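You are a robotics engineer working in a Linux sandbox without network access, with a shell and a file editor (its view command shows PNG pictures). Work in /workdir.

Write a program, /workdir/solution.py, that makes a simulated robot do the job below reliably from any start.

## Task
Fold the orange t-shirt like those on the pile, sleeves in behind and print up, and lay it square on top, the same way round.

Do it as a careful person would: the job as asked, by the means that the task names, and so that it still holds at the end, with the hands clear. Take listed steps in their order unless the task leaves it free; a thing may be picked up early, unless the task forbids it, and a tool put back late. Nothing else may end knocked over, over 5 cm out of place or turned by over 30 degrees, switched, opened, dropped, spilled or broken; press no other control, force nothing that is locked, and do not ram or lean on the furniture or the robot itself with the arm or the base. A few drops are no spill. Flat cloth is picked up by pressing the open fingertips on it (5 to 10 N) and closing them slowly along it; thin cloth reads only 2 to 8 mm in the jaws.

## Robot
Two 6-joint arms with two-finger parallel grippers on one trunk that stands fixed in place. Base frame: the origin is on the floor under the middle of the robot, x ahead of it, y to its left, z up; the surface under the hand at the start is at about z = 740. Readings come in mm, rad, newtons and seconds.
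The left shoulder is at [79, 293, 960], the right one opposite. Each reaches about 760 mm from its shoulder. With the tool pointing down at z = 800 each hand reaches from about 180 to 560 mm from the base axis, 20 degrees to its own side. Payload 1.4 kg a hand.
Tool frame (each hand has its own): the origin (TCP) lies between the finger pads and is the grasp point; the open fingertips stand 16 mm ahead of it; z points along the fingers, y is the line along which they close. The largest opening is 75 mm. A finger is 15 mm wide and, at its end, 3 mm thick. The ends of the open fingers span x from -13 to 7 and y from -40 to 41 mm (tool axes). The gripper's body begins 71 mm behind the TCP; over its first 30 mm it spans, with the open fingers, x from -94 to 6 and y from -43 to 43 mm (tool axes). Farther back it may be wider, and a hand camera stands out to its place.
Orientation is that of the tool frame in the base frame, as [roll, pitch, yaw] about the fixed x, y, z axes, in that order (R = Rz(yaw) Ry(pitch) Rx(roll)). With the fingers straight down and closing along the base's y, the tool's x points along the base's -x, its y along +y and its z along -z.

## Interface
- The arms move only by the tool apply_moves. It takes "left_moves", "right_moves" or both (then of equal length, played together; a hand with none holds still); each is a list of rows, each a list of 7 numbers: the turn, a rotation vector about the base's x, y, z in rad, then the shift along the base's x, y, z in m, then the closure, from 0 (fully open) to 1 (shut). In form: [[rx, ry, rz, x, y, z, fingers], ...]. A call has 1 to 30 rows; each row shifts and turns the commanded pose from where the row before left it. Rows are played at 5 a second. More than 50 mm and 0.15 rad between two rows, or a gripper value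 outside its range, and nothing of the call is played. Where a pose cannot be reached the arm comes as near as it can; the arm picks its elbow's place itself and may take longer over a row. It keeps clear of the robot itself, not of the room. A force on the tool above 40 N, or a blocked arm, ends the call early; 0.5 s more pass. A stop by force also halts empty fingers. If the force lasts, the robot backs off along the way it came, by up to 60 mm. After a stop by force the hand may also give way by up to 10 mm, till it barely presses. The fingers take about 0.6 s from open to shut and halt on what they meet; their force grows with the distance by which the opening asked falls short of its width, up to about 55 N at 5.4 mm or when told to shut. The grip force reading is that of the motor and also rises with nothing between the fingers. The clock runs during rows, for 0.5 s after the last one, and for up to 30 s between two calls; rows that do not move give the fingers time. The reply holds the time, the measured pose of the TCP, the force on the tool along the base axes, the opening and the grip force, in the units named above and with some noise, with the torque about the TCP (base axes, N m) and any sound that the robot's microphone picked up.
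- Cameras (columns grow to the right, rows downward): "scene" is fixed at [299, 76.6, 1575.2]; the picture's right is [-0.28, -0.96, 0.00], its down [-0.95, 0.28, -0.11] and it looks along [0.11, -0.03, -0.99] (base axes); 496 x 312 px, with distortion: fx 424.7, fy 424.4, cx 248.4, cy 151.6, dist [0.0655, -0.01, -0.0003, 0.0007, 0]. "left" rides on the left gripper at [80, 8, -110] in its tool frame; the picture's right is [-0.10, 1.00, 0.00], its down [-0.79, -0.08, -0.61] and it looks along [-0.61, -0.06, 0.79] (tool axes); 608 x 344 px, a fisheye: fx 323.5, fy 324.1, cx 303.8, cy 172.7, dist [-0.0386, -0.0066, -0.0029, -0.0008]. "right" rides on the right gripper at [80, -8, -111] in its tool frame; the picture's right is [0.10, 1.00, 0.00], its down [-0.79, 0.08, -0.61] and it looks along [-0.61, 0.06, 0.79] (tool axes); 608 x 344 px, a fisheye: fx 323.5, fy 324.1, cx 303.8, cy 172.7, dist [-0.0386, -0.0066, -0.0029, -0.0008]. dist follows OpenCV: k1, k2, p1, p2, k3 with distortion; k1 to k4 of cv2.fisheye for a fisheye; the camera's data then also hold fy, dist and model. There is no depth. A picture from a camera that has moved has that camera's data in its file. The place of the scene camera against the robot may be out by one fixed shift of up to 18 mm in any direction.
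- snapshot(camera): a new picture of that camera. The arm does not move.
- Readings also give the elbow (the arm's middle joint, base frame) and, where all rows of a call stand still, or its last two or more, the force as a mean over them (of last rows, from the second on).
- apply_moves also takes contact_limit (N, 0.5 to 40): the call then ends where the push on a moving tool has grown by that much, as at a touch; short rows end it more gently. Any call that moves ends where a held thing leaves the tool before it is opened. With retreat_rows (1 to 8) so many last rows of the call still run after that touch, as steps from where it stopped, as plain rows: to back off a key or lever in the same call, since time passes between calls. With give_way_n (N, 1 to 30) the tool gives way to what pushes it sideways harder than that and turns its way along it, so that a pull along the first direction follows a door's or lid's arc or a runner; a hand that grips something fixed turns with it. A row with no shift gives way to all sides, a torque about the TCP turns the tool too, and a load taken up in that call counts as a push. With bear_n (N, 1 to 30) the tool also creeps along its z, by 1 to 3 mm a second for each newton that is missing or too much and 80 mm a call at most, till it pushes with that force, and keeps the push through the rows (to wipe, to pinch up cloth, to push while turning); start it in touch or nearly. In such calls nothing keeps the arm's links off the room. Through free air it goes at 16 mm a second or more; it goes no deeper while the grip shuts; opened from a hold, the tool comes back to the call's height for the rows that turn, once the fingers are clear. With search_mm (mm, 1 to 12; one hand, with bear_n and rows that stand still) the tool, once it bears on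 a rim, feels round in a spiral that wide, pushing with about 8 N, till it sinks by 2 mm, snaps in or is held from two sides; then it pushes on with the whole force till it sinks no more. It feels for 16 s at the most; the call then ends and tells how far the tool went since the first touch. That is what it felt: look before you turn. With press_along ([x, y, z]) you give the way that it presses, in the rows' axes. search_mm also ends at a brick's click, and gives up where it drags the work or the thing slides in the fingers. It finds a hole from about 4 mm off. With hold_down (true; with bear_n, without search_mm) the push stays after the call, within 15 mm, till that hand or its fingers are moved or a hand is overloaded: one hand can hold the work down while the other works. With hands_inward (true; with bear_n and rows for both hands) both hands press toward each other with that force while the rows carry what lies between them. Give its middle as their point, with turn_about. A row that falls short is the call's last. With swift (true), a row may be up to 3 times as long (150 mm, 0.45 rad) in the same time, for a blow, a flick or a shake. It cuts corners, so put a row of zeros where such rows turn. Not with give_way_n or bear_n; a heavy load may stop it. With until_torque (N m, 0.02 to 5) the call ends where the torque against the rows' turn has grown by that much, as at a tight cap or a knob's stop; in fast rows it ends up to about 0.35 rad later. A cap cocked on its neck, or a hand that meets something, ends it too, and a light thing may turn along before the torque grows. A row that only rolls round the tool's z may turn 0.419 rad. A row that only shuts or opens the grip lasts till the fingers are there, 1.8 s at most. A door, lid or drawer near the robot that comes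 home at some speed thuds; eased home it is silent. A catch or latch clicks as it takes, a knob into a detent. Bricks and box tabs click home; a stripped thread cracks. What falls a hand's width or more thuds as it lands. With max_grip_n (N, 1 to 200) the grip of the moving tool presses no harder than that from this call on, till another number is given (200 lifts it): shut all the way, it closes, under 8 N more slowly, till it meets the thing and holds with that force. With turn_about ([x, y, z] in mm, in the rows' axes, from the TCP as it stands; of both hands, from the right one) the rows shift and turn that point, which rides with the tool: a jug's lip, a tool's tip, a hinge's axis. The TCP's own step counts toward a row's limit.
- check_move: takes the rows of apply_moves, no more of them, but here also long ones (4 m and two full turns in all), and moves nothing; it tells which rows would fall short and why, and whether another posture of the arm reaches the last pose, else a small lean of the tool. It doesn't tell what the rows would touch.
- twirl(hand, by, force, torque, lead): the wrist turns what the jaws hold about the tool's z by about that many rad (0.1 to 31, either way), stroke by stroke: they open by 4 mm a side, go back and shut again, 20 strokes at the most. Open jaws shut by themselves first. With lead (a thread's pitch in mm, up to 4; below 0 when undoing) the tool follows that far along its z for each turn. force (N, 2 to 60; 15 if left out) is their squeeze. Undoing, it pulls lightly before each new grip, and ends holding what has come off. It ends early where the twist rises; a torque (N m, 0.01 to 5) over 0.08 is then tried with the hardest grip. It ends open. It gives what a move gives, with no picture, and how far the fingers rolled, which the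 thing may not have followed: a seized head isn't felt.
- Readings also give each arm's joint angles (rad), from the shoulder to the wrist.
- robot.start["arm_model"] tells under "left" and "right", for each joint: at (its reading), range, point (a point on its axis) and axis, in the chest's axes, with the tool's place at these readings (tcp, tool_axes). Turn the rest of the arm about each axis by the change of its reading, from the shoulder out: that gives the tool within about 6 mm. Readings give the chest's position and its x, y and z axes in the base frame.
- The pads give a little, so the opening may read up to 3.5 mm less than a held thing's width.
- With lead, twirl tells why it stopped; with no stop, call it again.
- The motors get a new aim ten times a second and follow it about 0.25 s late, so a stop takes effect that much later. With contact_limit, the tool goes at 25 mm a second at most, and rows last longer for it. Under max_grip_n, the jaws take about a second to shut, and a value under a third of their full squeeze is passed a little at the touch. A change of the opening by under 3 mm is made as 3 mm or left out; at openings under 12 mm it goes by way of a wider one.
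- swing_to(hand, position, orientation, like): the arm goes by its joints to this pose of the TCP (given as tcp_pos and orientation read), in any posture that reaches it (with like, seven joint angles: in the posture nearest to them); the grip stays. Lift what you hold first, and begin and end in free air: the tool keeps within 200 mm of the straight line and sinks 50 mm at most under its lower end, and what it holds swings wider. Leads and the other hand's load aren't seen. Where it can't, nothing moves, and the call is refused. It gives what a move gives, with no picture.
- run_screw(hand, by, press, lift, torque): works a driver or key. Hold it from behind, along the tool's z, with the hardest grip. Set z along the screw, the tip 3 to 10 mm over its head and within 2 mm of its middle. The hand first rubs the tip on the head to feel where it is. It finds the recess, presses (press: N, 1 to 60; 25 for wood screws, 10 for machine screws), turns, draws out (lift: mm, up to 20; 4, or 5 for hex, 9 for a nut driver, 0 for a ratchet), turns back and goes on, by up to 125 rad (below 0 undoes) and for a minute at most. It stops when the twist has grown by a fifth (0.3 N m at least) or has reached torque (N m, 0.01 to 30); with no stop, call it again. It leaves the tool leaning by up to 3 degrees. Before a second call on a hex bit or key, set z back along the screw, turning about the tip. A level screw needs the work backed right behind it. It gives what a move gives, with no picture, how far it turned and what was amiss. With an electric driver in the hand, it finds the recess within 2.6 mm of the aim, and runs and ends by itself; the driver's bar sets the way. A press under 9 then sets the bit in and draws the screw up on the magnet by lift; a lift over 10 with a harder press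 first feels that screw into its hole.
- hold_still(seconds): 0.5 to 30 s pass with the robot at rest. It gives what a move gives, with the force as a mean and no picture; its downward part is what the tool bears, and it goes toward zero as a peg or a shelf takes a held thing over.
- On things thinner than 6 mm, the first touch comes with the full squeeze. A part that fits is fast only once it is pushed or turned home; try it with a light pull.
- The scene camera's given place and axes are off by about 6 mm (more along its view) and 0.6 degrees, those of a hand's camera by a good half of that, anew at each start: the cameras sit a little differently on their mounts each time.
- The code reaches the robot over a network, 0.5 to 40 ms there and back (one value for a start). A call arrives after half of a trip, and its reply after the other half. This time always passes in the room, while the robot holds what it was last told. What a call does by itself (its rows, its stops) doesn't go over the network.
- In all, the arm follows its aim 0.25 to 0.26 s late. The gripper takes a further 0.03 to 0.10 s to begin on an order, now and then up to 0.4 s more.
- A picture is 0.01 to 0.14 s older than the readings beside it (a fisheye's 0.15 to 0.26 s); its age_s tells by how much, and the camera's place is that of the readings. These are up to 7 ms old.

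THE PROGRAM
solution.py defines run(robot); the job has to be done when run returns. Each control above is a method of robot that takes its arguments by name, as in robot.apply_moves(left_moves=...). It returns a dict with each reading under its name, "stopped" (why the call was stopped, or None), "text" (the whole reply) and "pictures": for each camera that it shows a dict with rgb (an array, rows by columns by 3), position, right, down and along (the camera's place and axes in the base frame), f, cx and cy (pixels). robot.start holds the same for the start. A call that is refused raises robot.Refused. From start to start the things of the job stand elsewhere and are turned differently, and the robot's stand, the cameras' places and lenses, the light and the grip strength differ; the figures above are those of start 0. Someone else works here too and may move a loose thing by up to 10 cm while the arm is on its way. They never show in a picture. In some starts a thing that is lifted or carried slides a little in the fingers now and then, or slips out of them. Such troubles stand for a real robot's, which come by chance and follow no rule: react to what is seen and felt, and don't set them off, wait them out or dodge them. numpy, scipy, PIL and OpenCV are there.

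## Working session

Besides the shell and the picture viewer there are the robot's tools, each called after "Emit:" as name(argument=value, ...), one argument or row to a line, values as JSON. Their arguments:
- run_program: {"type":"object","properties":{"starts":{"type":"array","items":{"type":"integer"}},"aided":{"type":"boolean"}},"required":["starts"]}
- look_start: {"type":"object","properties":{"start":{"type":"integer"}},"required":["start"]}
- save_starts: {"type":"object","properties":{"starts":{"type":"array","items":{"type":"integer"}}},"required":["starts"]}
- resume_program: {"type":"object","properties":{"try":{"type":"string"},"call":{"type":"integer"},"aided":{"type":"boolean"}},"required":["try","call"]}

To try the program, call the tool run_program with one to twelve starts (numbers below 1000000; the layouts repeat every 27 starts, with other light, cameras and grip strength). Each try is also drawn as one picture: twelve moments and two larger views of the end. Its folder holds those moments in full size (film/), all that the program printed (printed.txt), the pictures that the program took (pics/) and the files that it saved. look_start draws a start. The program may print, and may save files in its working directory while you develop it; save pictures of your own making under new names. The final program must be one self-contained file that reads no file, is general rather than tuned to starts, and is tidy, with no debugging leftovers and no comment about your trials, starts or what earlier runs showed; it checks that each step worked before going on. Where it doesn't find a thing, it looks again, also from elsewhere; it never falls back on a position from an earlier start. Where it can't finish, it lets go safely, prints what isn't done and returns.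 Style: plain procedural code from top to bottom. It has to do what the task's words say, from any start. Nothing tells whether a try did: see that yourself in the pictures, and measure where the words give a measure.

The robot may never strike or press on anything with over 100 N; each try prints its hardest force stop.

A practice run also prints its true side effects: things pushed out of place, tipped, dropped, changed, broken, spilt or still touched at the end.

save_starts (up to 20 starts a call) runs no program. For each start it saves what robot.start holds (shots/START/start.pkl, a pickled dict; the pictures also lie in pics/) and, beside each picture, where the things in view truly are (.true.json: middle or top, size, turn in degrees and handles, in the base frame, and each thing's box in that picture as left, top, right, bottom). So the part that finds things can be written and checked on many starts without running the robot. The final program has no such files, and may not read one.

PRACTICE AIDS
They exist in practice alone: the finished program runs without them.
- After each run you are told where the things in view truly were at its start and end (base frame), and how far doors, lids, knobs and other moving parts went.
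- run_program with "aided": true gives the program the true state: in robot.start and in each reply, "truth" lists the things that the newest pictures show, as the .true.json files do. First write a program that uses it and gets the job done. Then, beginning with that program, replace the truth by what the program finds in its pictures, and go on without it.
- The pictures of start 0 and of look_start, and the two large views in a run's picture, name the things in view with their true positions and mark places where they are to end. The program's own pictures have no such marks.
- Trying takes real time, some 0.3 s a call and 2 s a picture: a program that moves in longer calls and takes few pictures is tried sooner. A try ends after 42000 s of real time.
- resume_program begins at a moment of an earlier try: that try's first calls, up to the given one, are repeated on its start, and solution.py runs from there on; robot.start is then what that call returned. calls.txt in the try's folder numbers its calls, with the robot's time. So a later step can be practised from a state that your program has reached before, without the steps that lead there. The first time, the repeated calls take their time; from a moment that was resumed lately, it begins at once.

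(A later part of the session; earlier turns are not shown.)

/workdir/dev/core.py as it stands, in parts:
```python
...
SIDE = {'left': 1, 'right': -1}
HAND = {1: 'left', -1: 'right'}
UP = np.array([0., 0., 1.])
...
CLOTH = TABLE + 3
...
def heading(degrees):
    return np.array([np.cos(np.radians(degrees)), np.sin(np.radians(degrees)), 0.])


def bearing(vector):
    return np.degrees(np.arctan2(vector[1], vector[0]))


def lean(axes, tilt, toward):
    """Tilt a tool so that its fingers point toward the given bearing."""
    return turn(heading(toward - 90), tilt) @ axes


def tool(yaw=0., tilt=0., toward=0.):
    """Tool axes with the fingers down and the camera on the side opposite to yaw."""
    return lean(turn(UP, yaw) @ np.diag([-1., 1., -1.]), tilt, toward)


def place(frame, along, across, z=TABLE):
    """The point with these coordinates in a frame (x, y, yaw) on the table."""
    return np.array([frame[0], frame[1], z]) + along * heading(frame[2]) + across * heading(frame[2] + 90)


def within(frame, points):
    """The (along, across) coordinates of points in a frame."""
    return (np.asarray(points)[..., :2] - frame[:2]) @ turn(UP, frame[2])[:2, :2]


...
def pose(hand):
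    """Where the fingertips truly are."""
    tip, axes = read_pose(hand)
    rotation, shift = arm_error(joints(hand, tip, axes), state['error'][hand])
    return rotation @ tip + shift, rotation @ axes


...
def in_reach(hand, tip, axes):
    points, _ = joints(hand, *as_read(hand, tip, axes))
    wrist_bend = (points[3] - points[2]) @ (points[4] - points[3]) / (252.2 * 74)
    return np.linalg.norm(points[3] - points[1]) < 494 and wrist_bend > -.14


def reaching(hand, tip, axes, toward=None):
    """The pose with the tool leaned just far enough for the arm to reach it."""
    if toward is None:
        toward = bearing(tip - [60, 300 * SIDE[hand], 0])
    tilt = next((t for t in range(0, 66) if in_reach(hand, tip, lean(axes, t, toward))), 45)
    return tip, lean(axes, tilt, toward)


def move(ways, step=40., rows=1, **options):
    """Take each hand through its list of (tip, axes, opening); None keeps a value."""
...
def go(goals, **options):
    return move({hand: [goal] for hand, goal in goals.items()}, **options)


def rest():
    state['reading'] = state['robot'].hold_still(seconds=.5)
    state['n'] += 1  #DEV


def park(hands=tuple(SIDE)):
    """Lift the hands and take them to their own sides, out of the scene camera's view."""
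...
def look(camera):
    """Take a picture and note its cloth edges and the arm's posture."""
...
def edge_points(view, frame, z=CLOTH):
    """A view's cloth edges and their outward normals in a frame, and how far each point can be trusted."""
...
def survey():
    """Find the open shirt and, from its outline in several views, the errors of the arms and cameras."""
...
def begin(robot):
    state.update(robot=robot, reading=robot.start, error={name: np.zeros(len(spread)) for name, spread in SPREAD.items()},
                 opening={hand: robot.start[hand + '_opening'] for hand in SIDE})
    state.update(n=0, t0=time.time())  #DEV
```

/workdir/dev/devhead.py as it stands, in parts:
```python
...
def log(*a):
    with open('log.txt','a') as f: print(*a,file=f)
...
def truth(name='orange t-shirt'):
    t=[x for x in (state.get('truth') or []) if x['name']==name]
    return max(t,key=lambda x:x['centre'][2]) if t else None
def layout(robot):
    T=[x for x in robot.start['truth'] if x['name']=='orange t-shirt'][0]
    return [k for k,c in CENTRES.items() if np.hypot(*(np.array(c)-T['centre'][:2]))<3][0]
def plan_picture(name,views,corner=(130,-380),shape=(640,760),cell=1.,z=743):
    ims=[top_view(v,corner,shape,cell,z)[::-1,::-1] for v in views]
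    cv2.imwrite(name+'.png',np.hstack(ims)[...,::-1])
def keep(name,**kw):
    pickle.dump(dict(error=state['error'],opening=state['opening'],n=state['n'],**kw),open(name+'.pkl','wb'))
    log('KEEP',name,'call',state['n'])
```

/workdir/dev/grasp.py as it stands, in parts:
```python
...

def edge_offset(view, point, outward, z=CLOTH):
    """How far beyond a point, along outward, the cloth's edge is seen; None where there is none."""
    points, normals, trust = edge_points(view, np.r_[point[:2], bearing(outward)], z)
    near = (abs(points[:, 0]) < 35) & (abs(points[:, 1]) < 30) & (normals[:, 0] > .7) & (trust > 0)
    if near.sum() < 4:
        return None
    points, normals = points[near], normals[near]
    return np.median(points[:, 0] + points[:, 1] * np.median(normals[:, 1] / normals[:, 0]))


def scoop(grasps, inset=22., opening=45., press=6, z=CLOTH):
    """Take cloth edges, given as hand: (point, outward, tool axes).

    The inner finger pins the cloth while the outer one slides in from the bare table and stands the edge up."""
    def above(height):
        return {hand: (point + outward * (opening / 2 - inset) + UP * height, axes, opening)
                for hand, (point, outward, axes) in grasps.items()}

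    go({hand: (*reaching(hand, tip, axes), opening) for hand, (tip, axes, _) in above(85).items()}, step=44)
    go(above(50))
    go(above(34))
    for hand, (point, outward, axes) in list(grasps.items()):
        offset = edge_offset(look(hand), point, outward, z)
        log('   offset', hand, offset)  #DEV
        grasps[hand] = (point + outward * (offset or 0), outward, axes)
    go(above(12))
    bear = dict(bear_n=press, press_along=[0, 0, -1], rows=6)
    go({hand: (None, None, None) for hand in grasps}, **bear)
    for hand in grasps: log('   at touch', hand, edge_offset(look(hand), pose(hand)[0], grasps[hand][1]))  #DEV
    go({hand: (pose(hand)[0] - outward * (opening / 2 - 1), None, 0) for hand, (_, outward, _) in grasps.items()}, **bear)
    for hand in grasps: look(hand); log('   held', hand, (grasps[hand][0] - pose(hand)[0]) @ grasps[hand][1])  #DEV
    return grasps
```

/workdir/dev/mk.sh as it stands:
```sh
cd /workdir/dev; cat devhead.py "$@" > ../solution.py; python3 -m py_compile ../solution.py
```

View /workdir/tmp/m.png

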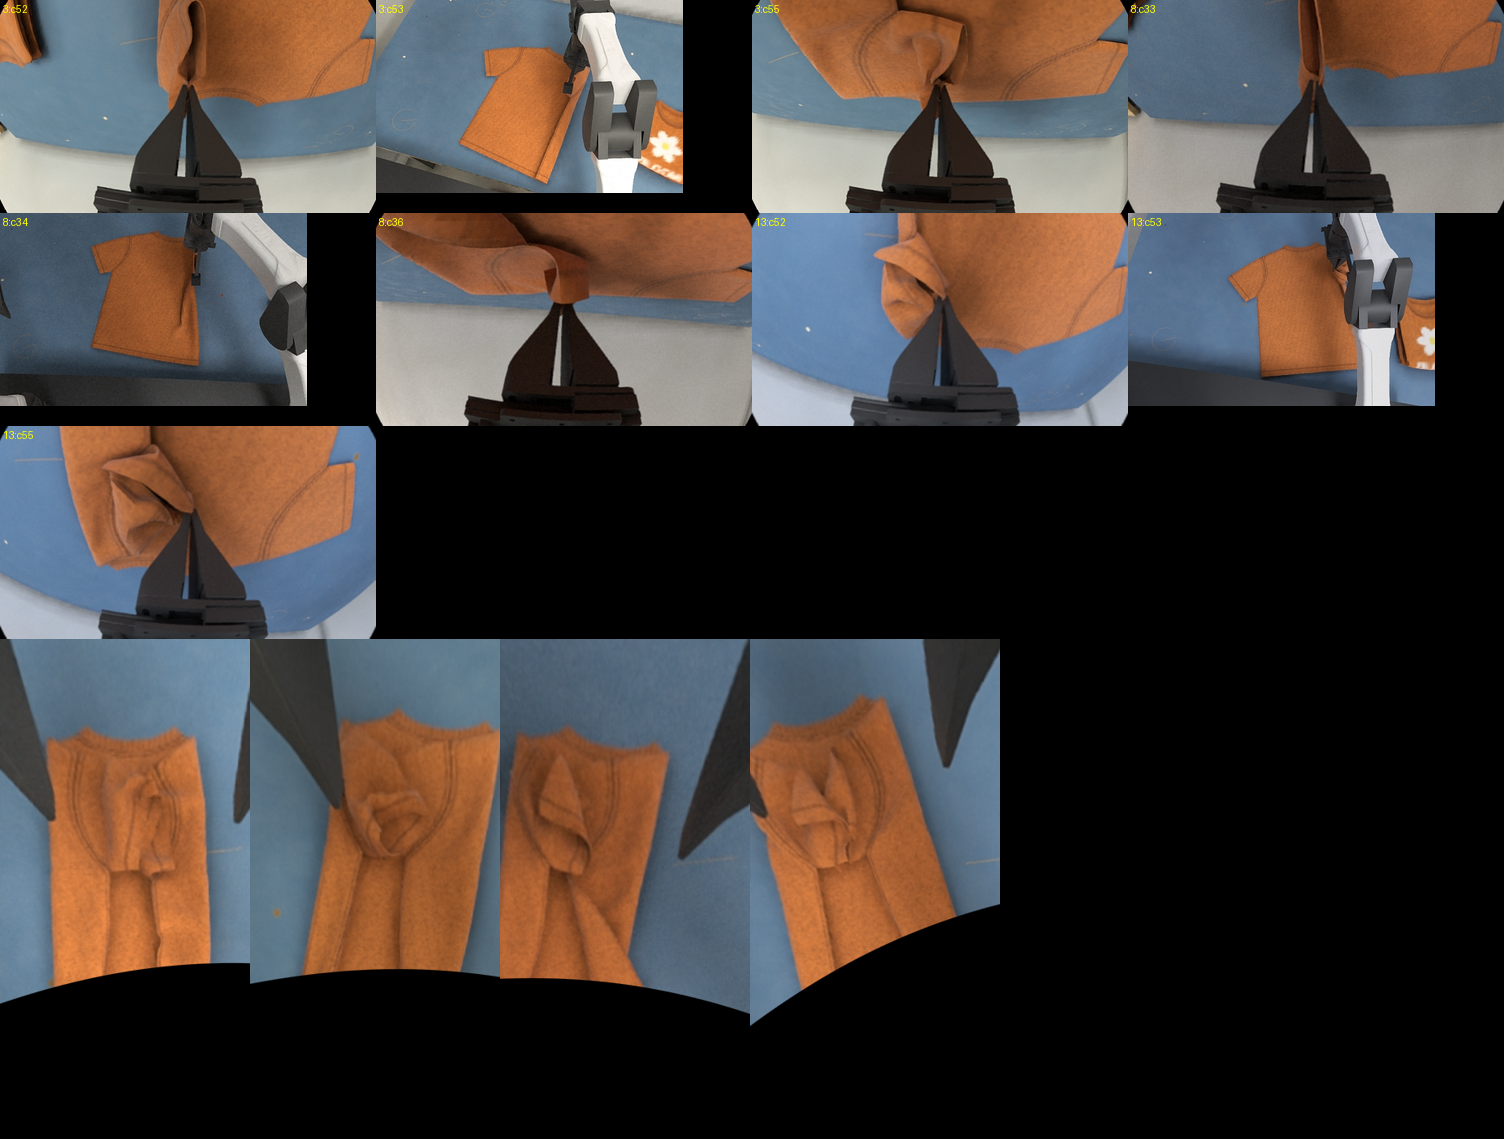

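```bash
cd /workdir/dev; cat > e7.py <<'EOF'


def look_at(hand, target, yaw, distance=330.):
    toward = bearing(target - [60, 300 * SIDE[hand], 0])
    for tilt in range(0, 46, 3):
        axes = lean(tool(yaw), tilt, toward)
        tip = target + axes @ (np.array([-83, 0, 126.]) - distance * np.array([-.36, 0, .93]))
        if in_reach(hand, tip, axes):
            break
    go({hand: (tip, axes, 75)}, step=44)
    rest()
    return look(hand)

def fold_sleeve(frame,s,u=324,H=55,bm=0.,be=0.,F=98.,step=30,top=14):
    hand=HAND[s]; e=205+(u-247)*52/94; p=place(frame,u,s*e); out=heading(frame[2]+90*s)
    R0=tool(frame[2],5,frame[2]-90*s); R=reaching(hand,p+UP*35,R0,frame[2])[1]
    scoop({hand:(p,out,R)})
    tip=pose(hand)[0]; z0=tip[2]; a,b=within(frame,tip); r=s*b-F
    way=[]; R0=tool(frame[2])
    go({hand:(tip+UP*26,None,0)})
    for t in np.arange(1,11)/10:
        k=(1-np.cos(np.pi*t))/2
        q=place(frame,a+bm*np.sin(np.pi*t)+be*k,s*(F+r*np.cos(np.pi*t)),z0+top+(H-top)*abs(np.sin(np.pi*t))**.7)
        way.append((*reaching(hand,q,R0,frame[2]),0))
    move({hand:way[:-2]},step=step); move({hand:way[-2:]},step=step); look(hand)
    move({hand:[(*reaching(hand,q-out*16,R0,frame[2]),30),(*reaching(hand,q-out*50,R0,frame[2]),30)]},rows=3)
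    go({hand:(*reaching(hand,q-out*50+UP*70,R0),30)})
    park([hand]); v=look('scene'); plan_picture('step%d'%(1 if s<0 else 2),[v]); log(truth())
    return v

def side_line(views, frame, s, span, z=CLOTH+3, guess=95, gate=45):
    pts=[]
    for view in views:
        points,normals,trust=edge_points(view,frame,z)
        pts.append(points[(trust>0)&(s*normals[:,1]>.8)&(abs(s*points[:,1]-guess)<gate)&(points[:,0]>span[0])&(points[:,0]<span[1])])
    pts=np.vstack(pts)
    return np.median(pts[:,1]) if len(pts)>2 else np.nan
def end_line(views, frame, s, span, guess, z=CLOTH, gate=40):
    pts=[]
    for view in views:
        points,normals,trust=edge_points(view,frame,z)
        pts.append(points[(trust>0)&(s*normals[:,0]>.8)&(abs(points[:,0]-guess)<gate)&(points[:,1]>span[0])&(points[:,1]<span[1])])
    pts=np.vstack(pts)
    return np.median(pts[:,0]) if len(pts)>2 else np.nan

def strip_views(frame):
    hand='left' if place(frame,220,0)[1]>0 else 'right'
    v=look_at(hand,place(frame,230,0),frame[2]-90*SIDE[hand]); park([hand])
    return [v,look('scene')]

def fold_half(frame,views,yaw0=45,lat=17,back=0,H=130,land=405,inset=24):
    prof={s:np.array([side_line(views,frame,s,(u-25,u+25)) for u in (30,100,170,240,310,390)]) for s in (1,-1)}
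    log('profile',prof[1],prof[-1],'width',prof[1]-prof[-1])
    grasps={}
    for s,hand in HAND.items():
        v=prof[s][0]; u=end_line(views,frame,-1,sorted((v-s*60,v-s*5)),0)
        log('corner',hand,u,v)
        out=heading(frame[2]+180-s*(90-yaw0))
        grasps[hand]=(place(frame,u+2,v-2*s),out,lean(tool(frame[2]+s*yaw0,lat,frame[2]-90*s),back+(10 if place(frame,u,v)[0]<225 else 0),frame[2]+180))
    scoop(grasps,inset=inset,look=False)
    tips={h:pose(h)[0] for h in SIDE}; loc={h:within(frame,tips[h]) for h in SIDE}
    go({h:(tips[h]+UP*26,None,0) for h in SIDE})
    pull=max(0,(min(t[0] for t in tips.values())-230)/np.cos(np.radians(frame[2])))
    mid=np.nanmean((prof[1]+prof[-1])[3:])/2; ways={h:[] for h in SIDE}; ends={}
    for s,h in HAND.items():
        a,b=loc[h]; z0=tips[h][2]; R=grasps[h][2]
        ways[h].append((place(frame,a-pull,b,z0+14),R,0))
        for t in np.arange(1,13)/12:
            k=(1-np.cos(np.pi*t))/2
            q=place(frame,a-pull+k*(land-a),b+min(1,2*k)*(mid+s*74-b),z0+14+14*t+(H-20)*abs(np.sin(np.pi*t))**.8)
            R1=tool(frame[2]+s*(yaw0+(80-yaw0)*k),lat+(22-lat)*k,frame[2]-90*s)
            ways[h].append((*reaching(h,q,R1),0))
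        ends[h]=q,R1
    move({h:w[:7] for h,w in ways.items()},step=30); look('scene'); look('right')
    move({h:w[7:-2] for h,w in ways.items()},step=30); move({h:w[-2:] for h,w in ways.items()},step=30); look('right'); look('left')
    f=heading(frame[2])
    move({h:[(*reaching(h,q+f*16,R),30),(*reaching(h,q+f*45,R),30)] for h,(q,R) in ends.items()},rows=3)
    go({h:(*reaching(h,q+f*35+UP*70,R),30) for h,(q,R) in ends.items()})
    park()
    return np.r_[place(frame,215-pull,mid)[:2],frame[2]]

def packet_views(frame,name):
    hand='left' if place(frame,110,0)[1]>0 else 'right'
    v=look_at(hand,place(frame,110,0),frame[2]-90*SIDE[hand]); park([hand]); views=[v,look('scene')]
    plan_picture(name,views,corner=(330,-260),shape=(420,520),z=755); log(truth())
    near=end_line(views,frame,-1,(-50,50),0,z=CLOTH+8); far=end_line(views,frame,1,(-90,90),225)
    sides=np.array([[side_line(views,frame,s,(u-25,u+25),z=CLOTH+6) for u in (35,110,185)] for s in (1,-1)])
    log('packet',near,far,sides.tolist(),'width',sides[0]-sides[1])
    m=sides.mean(0)
    return np.r_[place(frame,near,m[0])[:2],frame[2]+np.degrees((m[2]-m[0])/150)] if np.isfinite(m).all() else frame

def carry(frame,pile,inset=25,tilt=10):
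    h='right'; p=place(frame,0,0); R=reaching(h,p+UP*35,tool(frame[2]+90,tilt,frame[2]),frame[2])[1]
    scoop({h:(p,-heading(frame[2]),R)},inset=inset,opening=55.,z=CLOTH+8)
    tip=pose(h)[0]; go({h:(tip+UP*30,None,0)})
    up=np.array([430,-60,985.]); 
    move({h:[(*reaching(h,tip+heading(frame[2])*40+UP*130,R),0),(*reaching(h,up,tool(90)),0)]},step=30)
    go({'left':(np.array([400,250,860.]),tool(-90,50,-90),75)},step=44); look('left'); look('right'); look('scene')
    far=place(pile,229-20,0,782+215); mid=np.array([400,-200,1000.])
    yaw=pile[2]-90
    move({h:[(*reaching(h,mid,tool(0)),0),(*reaching(h,(mid+far)/2+UP*15,tool(yaw)),0),(*reaching(h,far+UP*12,tool(yaw),pile[2]),0)]},step=30); look('left'); look('right')
    way=[(*reaching(h,place(pile,u,0,782+z),tool(yaw),pile[2]),0) for u,z in ((200,190),(160,130),(110,85),(60,50),(15,25))]
    move({h:way[:2]},step=25); look('left'); move({h:way[2:]},step=25); look('right'); look('left')
    q=way[-1][0]; f=heading(pile[2])
    move({h:[(q-f*20,None,45),(q-f*40+UP*5,None,45),(q-f*40+UP*80,None,45)]},rows=3)
    park(['left'])
    v=look_at('right',place(pile,115,0,790),pile[2]); log(truth()); plan_picture('final',[v],corner=place(pile,115,0)[:2]-200,shape=(400,400),z=795)

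def run(robot):
    begin(robot); st=layout(robot); frame=survey(); park()
    look_at('right',np.array([430,-430,780.]),0); P=truth('folded orange t-shirt'); park(['right'])
    pile=np.r_[place(np.r_[P['centre'][:2],P['yaw']+90],-114.5,0)[:2],P['yaw']+90]
    keep('survey',frame=frame,pile=pile)
    V={1:(dict(H=45),dict(H=65)),3:(dict(H=30),dict(H=45,be=15)),4:(dict(H=65,be=15),dict(H=45,bm=-25)),6:(dict(H=45,be=15),dict(H=85)),
       8:(dict(H=45),dict(H=30,be=15)),9:(dict(H=65,bm=-25),dict(H=65,be=25)),12:(dict(H=45,step=46),dict(H=65,step=46)),13:(dict(H=65),dict(H=45,be=25)),
       0:(dict(H=55,be=10),dict(H=55,be=10,F=92)),11:(dict(H=45,be=10),dict(H=65,be=10)),7:(dict(H=55,be=15,bm=20),dict(H=55,be=15,bm=-20)),10:(dict(H=55,be=10,step=15),dict(H=55,be=10,step=15))}[st]
    for s,kw in zip((-1,1),V): log('FOLD',s,kw); fold_sleeve(frame,s,top=12 if s<0 else 18,**kw)
    views=strip_views(frame); plan_picture('strip',views[:1]); keep('sides',frame=frame,pile=pile)
    log('FOLD half'); frame=fold_half(frame,views)
    frame=packet_views(frame,'packet'); keep('half',frame=frame,pile=pile)
    log('FOLD carry'); carry(frame,pile)
EOF
python3 - <<'EOF'
s=open('grasp.py').read()
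s=s.replace("z=CLOTH):\n    \"\"\"Take cloth edges","z=CLOTH, correct=True):\n    \"\"\"Take cloth edges").replace("offset = edge_offset(look(hand), point, outward, z)","offset = edge_offset(look(hand), point, outward, z) if correct else look(hand) and 0")
open('grasp.py','w').write(s)
s=open('e7.py').read().replace("look=False","correct=False"); open('e7.py','w').write(s)
EOF
sh mk.sh core.py grasp.py e7.py
```

```text
(no output)
```

Emit:
run_program(
  starts=[1,3,4,6,8,9,12,13,0,11,7,10],
  aided=true,
)

```text
start 1: the program ran to its end; ended at 147 s after 120 calls; force stops 0; side effects: none; picture: runs/009_start1/film.png
truly, at the start (base frame, mm): orange t-shirt middle [456.0, -15.0, 742.0], its own corners (two of the hem, then the upper outer ends) [[227.0, -185.0, 742.0], [222.0, 148.0, 742.0], [567.0, 239.0, 743.0], [574.0, -266.0, 743.0]], the middle of its top edge [659.0, -12.0, 742.0], 100% lying open; folded orange t-shirt middle [452.0, -388.0, 771.0], turned -83.0 degrees; folded orange t-shirt middle [464.0, -379.0, 750.0], turned -86.0 degrees
truly, at the end (base frame, mm): orange t-shirt middle [474.0, -359.0, 795.0], its own corners (two of the hem, then the upper outer ends) [[450.0, -310.0, 783.0], [394.0, -338.0, 783.0], [512.0, -383.0, 790.0], [522.0, -198.0, 746.0]], the middle of its top edge [540.0, -307.0, 784.0], 31% lying open; folded orange t-shirt middle [452.0, -388.0, 771.0], turned -83.0 degrees; folded orange t-shirt middle [464.0, -379.0, 750.0], turned -86.0 degrees

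start 3: the program ran to its end; ended at 149 s after 121 calls; force stops 0; side effects: none; picture: runs/009_start3/film.png
truly, at the start (base frame, mm): orange t-shirt middle [475.0, -42.0, 742.0], its own corners (two of the hem, then the upper outer ends) [[223.0, -175.0, 742.0], [268.0, 155.0, 742.0], [623.0, 193.0, 743.0], [554.0, -307.0, 743.0]], the middle of its top edge [676.0, -69.0, 742.0], 100% lying open; folded orange t-shirt middle [448.0, -455.0, 771.0], turned -102.0 degrees; folded orange t-shirt middle [458.0, -456.0, 750.0], turned -105.0 degrees
truly, at the end (base frame, mm): orange t-shirt middle [476.0, -412.0, 796.0], its own corners (two of the hem, then the upper outer ends) [[430.0, -406.0, 783.0], [394.0, -385.0, 783.0], [452.0, -443.0, 782.0], [553.0, -262.0, 743.0]], the middle of its top edge [492.0, -365.0, 756.0], 25% lying open; folded orange t-shirt middle [448.0, -455.0, 771.0], turned -102.0 degrees; folded orange t-shirt middle [458.0, -456.0, 750.0], turned -105.0 degrees

start 4: the program crashed; ended at 111 s after 92 calls; force stops 0; side effects: none; picture: runs/009_start4/film.png
truly, at the start (base frame, mm): orange t-shirt middle [440.0, 63.0, 742.0], its own corners (two of the hem, then the upper outer ends) [[203.0, -96.0, 742.0], [214.0, 237.0, 742.0], [563.0, 312.0, 743.0], [547.0, -193.0, 743.0]], the middle of its top edge [643.0, 57.0, 742.0], 100% lying open; folded orange t-shirt middle [333.0, -307.0, 771.0], turned -114.0 degrees; folded orange t-shirt middle [342.0, -303.0, 750.0], turned -117.0 degrees
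truly, at the end (base frame, mm): orange t-shirt middle [547.0, 75.0, 754.0], its own corners (two of the hem, then the upper outer ends) [[657.0, 15.0, 757.0], [662.0, 143.0, 760.0], [558.0, 13.0, 759.0], [583.0, 81.0, 757.0]], the middle of its top edge [641.0, 88.0, 742.0], 25% lying open; folded orange t-shirt middle [333.0, -307.0, 771.0], turned -114.0 degrees; folded orange t-shirt middle [342.0, -303.0, 750.0], turned -117.0 degrees
  r = _umath_linalg.det(a, signature=signature)
Traceback (most recent call last):
  File "solution.py", line 538, in run
    log('FOLD carry'); carry(frame,pile)
                       ~~~~~^^^^^^^^^^^^
  File "solution.py", line 511, in carry
    scoop({h:(p,-heading(frame[2]),R)},inset=inset,opening=55.,z=CLOTH+8)
    ~~~~~^^^^^^^^^^^^^^^^^^^^^^^^^^^^^^^^^^^^^^^^^^^^^^^^^^^^^^^^^^^^^^^^
  File "solution.py", line 404, in scoop
    go({hand: (*reaching(hand, tip, axes), opening) for hand, (tip, axes, _) in above(85).items()}, step=44)
    ~~^^^^^^^^^^^^^^^^^^^^^^^^^^^^^^^^^^^^^^^^^^^^^^^^^^^^^^^^^^^^^^^^^^^^^^^^^^^^^^^^^^^^^^^^^^^^^^^^^^^^^^
  File "solution.py", line 184, in go
    return move({hand: [goal] for hand, goal in goals.items()}, **options)
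  File "solution.py", line 161, in move
    turns = {hand: Rotation.from_matrix(ends[hand][1] @ at[hand][1].T).as_rotvec() for hand in ways}
                   ~~~~~~~~~~~~~~~~~~~~^^^^^^^^^^^^^^^^^^^^^^^^^^^^^^^
  File "scipy/spatial/transform/_rotation.pyx", line 1159, in scipy.spatial.transform._rotation.Rotation.from_matrix
numpy.linalg.LinAlgError: SVD did not converge

start 6: the program ran to its end; ended at 148 s after 120 calls; force stops 0; side effects: none; picture: runs/009_start6/film.png
truly, at the start (base frame, mm): orange t-shirt middle [473.0, 43.0, 742.0], its own corners (two of the hem, then the upper outer ends) [[268.0, -156.0, 742.0], [220.0, 174.0, 742.0], [550.0, 309.0, 743.0], [624.0, -190.0, 743.0]], the middle of its top edge [674.0, 73.0, 742.0], 100% lying open; folded orange t-shirt middle [395.0, -462.0, 771.0], turned -58.0 degrees; folded orange t-shirt middle [401.0, -457.0, 750.0], turned -61.0 degrees
truly, at the end (base frame, mm): orange t-shirt middle [410.0, -383.0, 787.0], its own corners (two of the hem, then the upper outer ends) [[375.0, -521.0, 783.0], [522.0, -364.0, 744.0], [475.0, -402.0, 794.0], [466.0, -349.0, 791.0]], the middle of its top edge [508.0, -330.0, 742.0], 29% lying open; folded orange t-shirt middle [395.0, -462.0, 771.0], turned -58.0 degrees; folded orange t-shirt middle [401.0, -457.0, 750.0], turned -61.0 degrees

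start 8: the program ran to its end; ended at 145 s after 120 calls; force stops 0; side effects: none; picture: runs/009_start8/film.png
truly, at the start (base frame, mm): orange t-shirt middle [449.0, 44.0, 742.0], its own corners (two of the hem, then the upper outer ends) [[194.0, -84.0, 742.0], [246.0, 245.0, 742.0], [602.0, 276.0, 743.0], [523.0, -223.0, 743.0]], the middle of its top edge [649.0, 13.0, 742.0], 100% lying open; folded orange t-shirt middle [354.0, -437.0, 771.0], turned -69.0 degrees
truly, at the end (base frame, mm): orange t-shirt middle [353.0, -442.0, 802.0], its own corners (two of the hem, then the upper outer ends) [[382.0, -373.0, 783.0], [444.0, -486.0, 787.0], [393.0, -407.0, 804.0], [385.0, -333.0, 783.0]], the middle of its top edge [427.0, -420.0, 791.0], 29% lying open; folded orange t-shirt middle [354.0, -437.0, 771.0], turned -69.0 degrees; folded orange t-shirt middle [362.0, -428.0, 750.0], turned -72.0 degrees

start 9: the program ran to its end; ended at 149 s after 120 calls; force stops 0; side effects: none; picture: runs/009_start9/film.png
truly, at the start (base frame, mm): orange t-shirt middle [486.0, 3.0, 742.0], its own corners (two of the hem, then the upper outer ends) [[311.0, -223.0, 742.0], [217.0, 97.0, 742.0], [524.0, 277.0, 743.0], [668.0, -207.0, 743.0]], the middle of its top edge [680.0, 60.0, 742.0], 100% lying open; folded orange t-shirt middle [433.0, -415.0, 771.0], turned -73.0 degrees; folded orange t-shirt middle [442.0, -404.0, 750.0], turned -76.0 degrees
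truly, at the end (base frame, mm): orange t-shirt middle [546.0, 29.0, 754.0], its own corners (two of the hem, then the upper outer ends) [[423.0, 79.0, 771.0], [604.0, 108.0, 769.0], [618.0, -1.0, 764.0], [569.0, 57.0, 753.0]], the middle of its top edge [669.0, 48.0, 742.0], 30% lying open; folded orange t-shirt middle [433.0, -415.0, 771.0], turned -73.0 degrees; folded orange t-shirt middle [442.0, -404.0, 750.0], turned -76.0 degrees

start 12: the program ran to its end; ended at 149 s after 121 calls; force stops 0; side effects: none; picture: runs/009_start12/film.png
truly, at the start (base frame, mm): orange t-shirt middle [496.0, 42.0, 742.0], its own corners (two of the hem, then the upper outer ends) [[235.0, -74.0, 742.0], [303.0, 252.0, 742.0], [660.0, 266.0, 743.0], [557.0, -229.0, 743.0]], the middle of its top edge [695.0, 1.0, 742.0], 100% lying open; folded orange t-shirt middle [501.0, -375.0, 771.0], turned -96.0 degrees; folded orange t-shirt middle [511.0, -378.0, 750.0], turned -99.0 degrees
truly, at the end (base frame, mm): orange t-shirt middle [498.0, -370.0, 802.0], its own corners (two of the hem, then the upper outer ends) [[551.0, -325.0, 791.0], [513.0, -432.0, 783.0], [531.0, -370.0, 786.0], [552.0, -406.0, 799.0]], the middle of its top edge [603.0, -369.0, 809.0], 25% lying open; folded orange t-shirt middle [501.0, -375.0, 771.0], turned -96.0 degrees; folded orange t-shirt middle [511.0, -378.0, 750.0], turned -99.0 degrees

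start 13: the program ran to its end; ended at 150 s after 121 calls; force stops 0; side effects: none; picture: runs/009_start13/film.png
truly, at the start (base frame, mm): orange t-shirt middle [438.0, -129.0, 742.0], its own corners (two of the hem, then the upper outer ends) [[251.0, -344.0, 742.0], [175.0, -19.0, 742.0], [492.0, 143.0, 743.0], [607.0, -348.0, 743.0]], the middle of its top edge [635.0, -82.0, 742.0], 100% lying open; folded orange t-shirt middle [382.0, -509.0, 771.0], turned -82.0 degrees; folded orange t-shirt middle [394.0, -499.0, 750.0], turned -85.0 degrees
truly, at the end (base frame, mm): orange t-shirt middle [425.0, -448.0, 787.0], its own corners (two of the hem, then the upper outer ends) [[403.0, -364.0, 742.0], [334.0, -444.0, 783.0], [404.0, -522.0, 782.0], [547.0, -356.0, 748.0]], the middle of its top edge [544.0, -445.0, 742.0], 30% lying open; folded orange t-shirt middle [382.0, -509.0, 771.0], turned -82.0 degrees; folded orange t-shirt middle [394.0, -499.0, 750.0], turned -85.0 degrees

start 0: the program ran to its end; ended at 152 s after 121 calls; force stops 0; side effects: none; picture: runs/009_start0/film.png
truly, at the start (base frame, mm): orange t-shirt middle [529.0, -1.0, 742.0], its own corners (two of the hem, then the upper outer ends) [[313.0, -188.0, 742.0], [284.0, 144.0, 742.0], [621.0, 260.0, 743.0], [666.0, -243.0, 743.0]], the middle of its top edge [731.0, 17.0, 742.0], 100% lying open
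truly, at the end (base frame, mm): orange t-shirt middle [452.0, -425.0, 805.0], its own corners (two of the hem, then the upper outer ends) [[504.0, -381.0, 790.0], [463.0, -477.0, 786.0], [515.0, -382.0, 783.0], [522.0, -469.0, 799.0]], the middle of its top edge [535.0, -444.0, 783.0], 22% lying open; folded orange t-shirt middle [452.0, -438.0, 771.0], turned -90.0 degrees; folded orange t-shirt middle [462.0, -435.0, 750.0], turned -93.0 degrees

start 11: the program crashed; ended at 114 s after 92 calls; force stops 0; side effects: none; picture: runs/009_start11/film.png
truly, at the start (base frame, mm): orange t-shirt middle [453.0, 130.0, 742.0], its own corners (two of the hem, then the upper outer ends) [[197.0, 4.0, 742.0], [252.0, 333.0, 742.0], [608.0, 360.0, 743.0], [524.0, -138.0, 743.0]], the middle of its top edge [653.0, 96.0, 742.0], 100% lying open; folded orange t-shirt middle [461.0, -357.0, 771.0], turned -104.0 degrees; folded orange t-shirt middle [470.0, -357.0, 750.0], turned -107.0 degrees
truly, at the end (base frame, mm): orange t-shirt middle [552.0, 114.0, 752.0], its own corners (two of the hem, then the upper outer ends) [[647.0, 20.0, 751.0], [666.0, 161.0, 753.0], [567.0, 81.0, 765.0], [579.0, 131.0, 757.0]], the middle of its top edge [652.0, 100.0, 742.0], 29% lying open; folded orange t-shirt middle [461.0, -357.0, 771.0], turned -104.0 degrees; folded orange t-shirt middle [470.0, -357.0, 750.0], turned -107.0 degrees
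  r = _umath_linalg.det(a, signature=signature)
Traceback (most recent call last):
  File "solution.py", line 538, in run
    log('FOLD carry'); carry(frame,pile)
                       ~~~~~^^^^^^^^^^^^
  File "solution.py", line 511, in carry
    scoop({h:(p,-heading(frame[2]),R)},inset=inset,opening=55.,z=CLOTH+8)
    ~~~~~^^^^^^^^^^^^^^^^^^^^^^^^^^^^^^^^^^^^^^^^^^^^^^^^^^^^^^^^^^^^^^^^
  File "solution.py", line 404, in scoop
    go({hand: (*reaching(hand, tip, axes), opening) for hand, (tip, axes, _) in above(85).items()}, step=44)
    ~~^^^^^^^^^^^^^^^^^^^^^^^^^^^^^^^^^^^^^^^^^^^^^^^^^^^^^^^^^^^^^^^^^^^^^^^^^^^^^^^^^^^^^^^^^^^^^^^^^^^^^^
  File "solution.py", line 184, in go
    return move({hand: [goal] for hand, goal in goals.items()}, **options)
  File "solution.py", line 161, in move
    turns = {hand: Rotation.from_matrix(ends[hand][1] @ at[hand][1].T).as_rotvec() for hand in ways}
                   ~~~~~~~~~~~~~~~~~~~~^^^^^^^^^^^^^^^^^^^^^^^^^^^^^^^
  File "scipy/spatial/transform/_rotation.pyx", line 1159, in scipy.spatial.transform._rotation.Rotation.from_matrix
numpy.linalg.LinAlgError: SVD did not converge

start 7: the program ran to its end; ended at 150 s after 121 calls; force stops 0; side effects: none; picture: runs/009_start7/film.png
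truly, at the start (base frame, mm): orange t-shirt middle [524.0, 19.0, 742.0], its own corners (two of the hem, then the upper outer ends) [[275.0, -120.0, 742.0], [313.0, 211.0, 742.0], [667.0, 257.0, 743.0], [610.0, -244.0, 743.0]], the middle of its top edge [726.0, -4.0, 742.0], 100% lying open; folded orange t-shirt middle [420.0, -399.0, 771.0], turned -101.0 degrees; folded orange t-shirt middle [430.0, -401.0, 750.0], turned -103.0 degrees
truly, at the end (base frame, mm): orange t-shirt middle [442.0, -342.0, 792.0], its own corners (two of the hem, then the upper outer ends) [[349.0, -423.0, 783.0], [457.0, -385.0, 783.0], [490.0, -289.0, 744.0], [505.0, -365.0, 783.0]], the middle of its top edge [500.0, -305.0, 752.0], 28% lying open; folded orange t-shirt middle [420.0, -399.0, 771.0], turned -101.0 degrees; folded orange t-shirt middle [430.0, -401.0, 750.0], turned -103.0 degrees

start 10: the program ran to its end; ended at 154 s after 121 calls; force stops 0; side effects: none; picture: runs/009_start10/film.png
truly, at the start (base frame, mm): orange t-shirt middle [513.0, 11.0, 742.0], its own corners (two of the hem, then the upper outer ends) [[337.0, -214.0, 742.0], [244.0, 106.0, 742.0], [553.0, 285.0, 743.0], [693.0, -200.0, 743.0]], the middle of its top edge [708.0, 67.0, 742.0], 100% lying open; folded orange t-shirt middle [450.0, -448.0, 771.0], turned -98.0 degrees; folded orange t-shirt middle [460.0, -452.0, 750.0], turned -101.0 degrees
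truly, at the end (base frame, mm): orange t-shirt middle [459.0, -449.0, 803.0], its own corners (two of the hem, then the upper outer ends) [[323.0, -509.0, 747.0], [491.0, -497.0, 783.0], [501.0, -484.0, 786.0], [524.0, -374.0, 782.0]], the middle of its top edge [528.0, -465.0, 784.0], 27% lying open; folded orange t-shirt middle [450.0, -448.0, 771.0], turned -98.0 degrees; folded orange t-shirt middle [460.0, -452.0, 750.0], turned -101.0 degrees
```

```bash
cd /workdir/dev; cat > sheet.py <<'EOF'
import sys,glob,os
from PIL import Image, ImageDraw
# sheet.py run height 'name[:x0,y0,x1,y1];...' starts...
run=sys.argv[1]; H=int(sys.argv[2]); specs=sys.argv[3].split(';'); tiles=[]
for st in sys.argv[4:]:
    D=glob.glob(f'/workdir/runs/{run}_start{st}')+glob.glob(f'/workdir/runs/{run}_start{st}_*'); row=[]
    for sp in specs:
        nm,*b=sp.split(':'); f=f'{D[0]}/{nm}.png'
        if not os.path.exists(f): continue
        i=Image.open(f).convert('RGB')
        if b: i=i.crop([int(x) for x in b[0].split(',')])
        i=i.resize((int(i.width*H/i.height),H),Image.LANCZOS); ImageDraw.Draw(i).text((3,3),f'{st} {nm}',fill=(255,255,0)); row.append(i)
    if row: tiles.append(row)
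w=max(sum(i.width for i in r) for r in tiles); per=min(len(tiles),max(1,1800//w)); W=Image.new('RGB',(w*per,H*((len(tiles)+per-1)//per)))
for k,r in enumerate(tiles):
    x=w*(k%per)
    for i in r: W.paste(i,(x,H*(k//per))); x+=i.width
W.save('/workdir/tmp/m.png')
EOF
python3 sheet.py 009 300 'strip:140,20,620,620;packet:70,0,450,420;final' 1 3 4 6 8 9 12 13 0 11 7 10; for s in 1 3 4 6 8 9 12 13 0 11 7 10; do echo $s $(grep -h 'FOLD.*H' ../runs/009_start$s/log.txt | tr -d "'{}") $(grep -h profile ../runs/009_start$s/log.txt | sed 's/width.*//;s/\.[0-9]*//g'); done
```

```text
1 FOLD -1 H: 45 FOLD 1 H: 65 profile [98 88 90 88 87 83] [-106 -104 -106 -105 nan nan]
3 FOLD -1 H: 30 FOLD 1 H: 45, be: 15 profile [82 80 87 92 95 99] [-101 -98 -95 -84 -86 -92]
4 FOLD -1 H: 65, be: 15 FOLD 1 H: 45, bm: -25 profile [90 92 94 96 96 96] [-68 -66 -67 -70 -72 -79]
6 FOLD -1 H: 45, be: 15 FOLD 1 H: 85 profile [93 91 87 87 77 73] [ -75 -80 -90 -100 -107 -125 ]
8 FOLD -1 H: 45 FOLD 1 H: 30, be: 15 profile [107 97 88 82 75 72] [ -93 -94 -98 -103 -109 -116]
9 FOLD -1 H: 65, bm: -25 FOLD 1 H: 65, be: 25 profile [61 66 73 75 82 nan] [-109 -101 -109 -111 -114 -124]
12 FOLD -1 H: 45, step: 46 FOLD 1 H: 65, step: 46 profile [95 96 96 96 98 99] [-90 -82 -84 -85 -91 -99]
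13 FOLD -1 H: 65 FOLD 1 H: 45, be: 25 profile [ 67 71 82 90 99 112] [-94 -95 -95 -94 -94 -96]
0 FOLD -1 H: 55, be: 10 FOLD 1 H: 55, be: 10, F: 92 profile [64 64 66 73 81 87] [-86 -89 -89 -94 -96 nan]
11 FOLD -1 H: 45, be: 10 FOLD 1 H: 65, be: 10 profile [84 85 87 91 95 99] [ -89 -92 -94 -94 -97 -103]
7 FOLD -1 H: 55, be: 15, bm: 20 FOLD 1 H: 55, be: 15, bm: -20 profile [77 80 85 91 94 96] [ -78 -77 -87 -93 -103 -116]
10 FOLD -1 H: 55, be: 10, step: 15 FOLD 1 H: 55, be: 10, step: 15 profile [66 71 70 69 71 74] [-111 -99 -112 -118 -129 -125]
```

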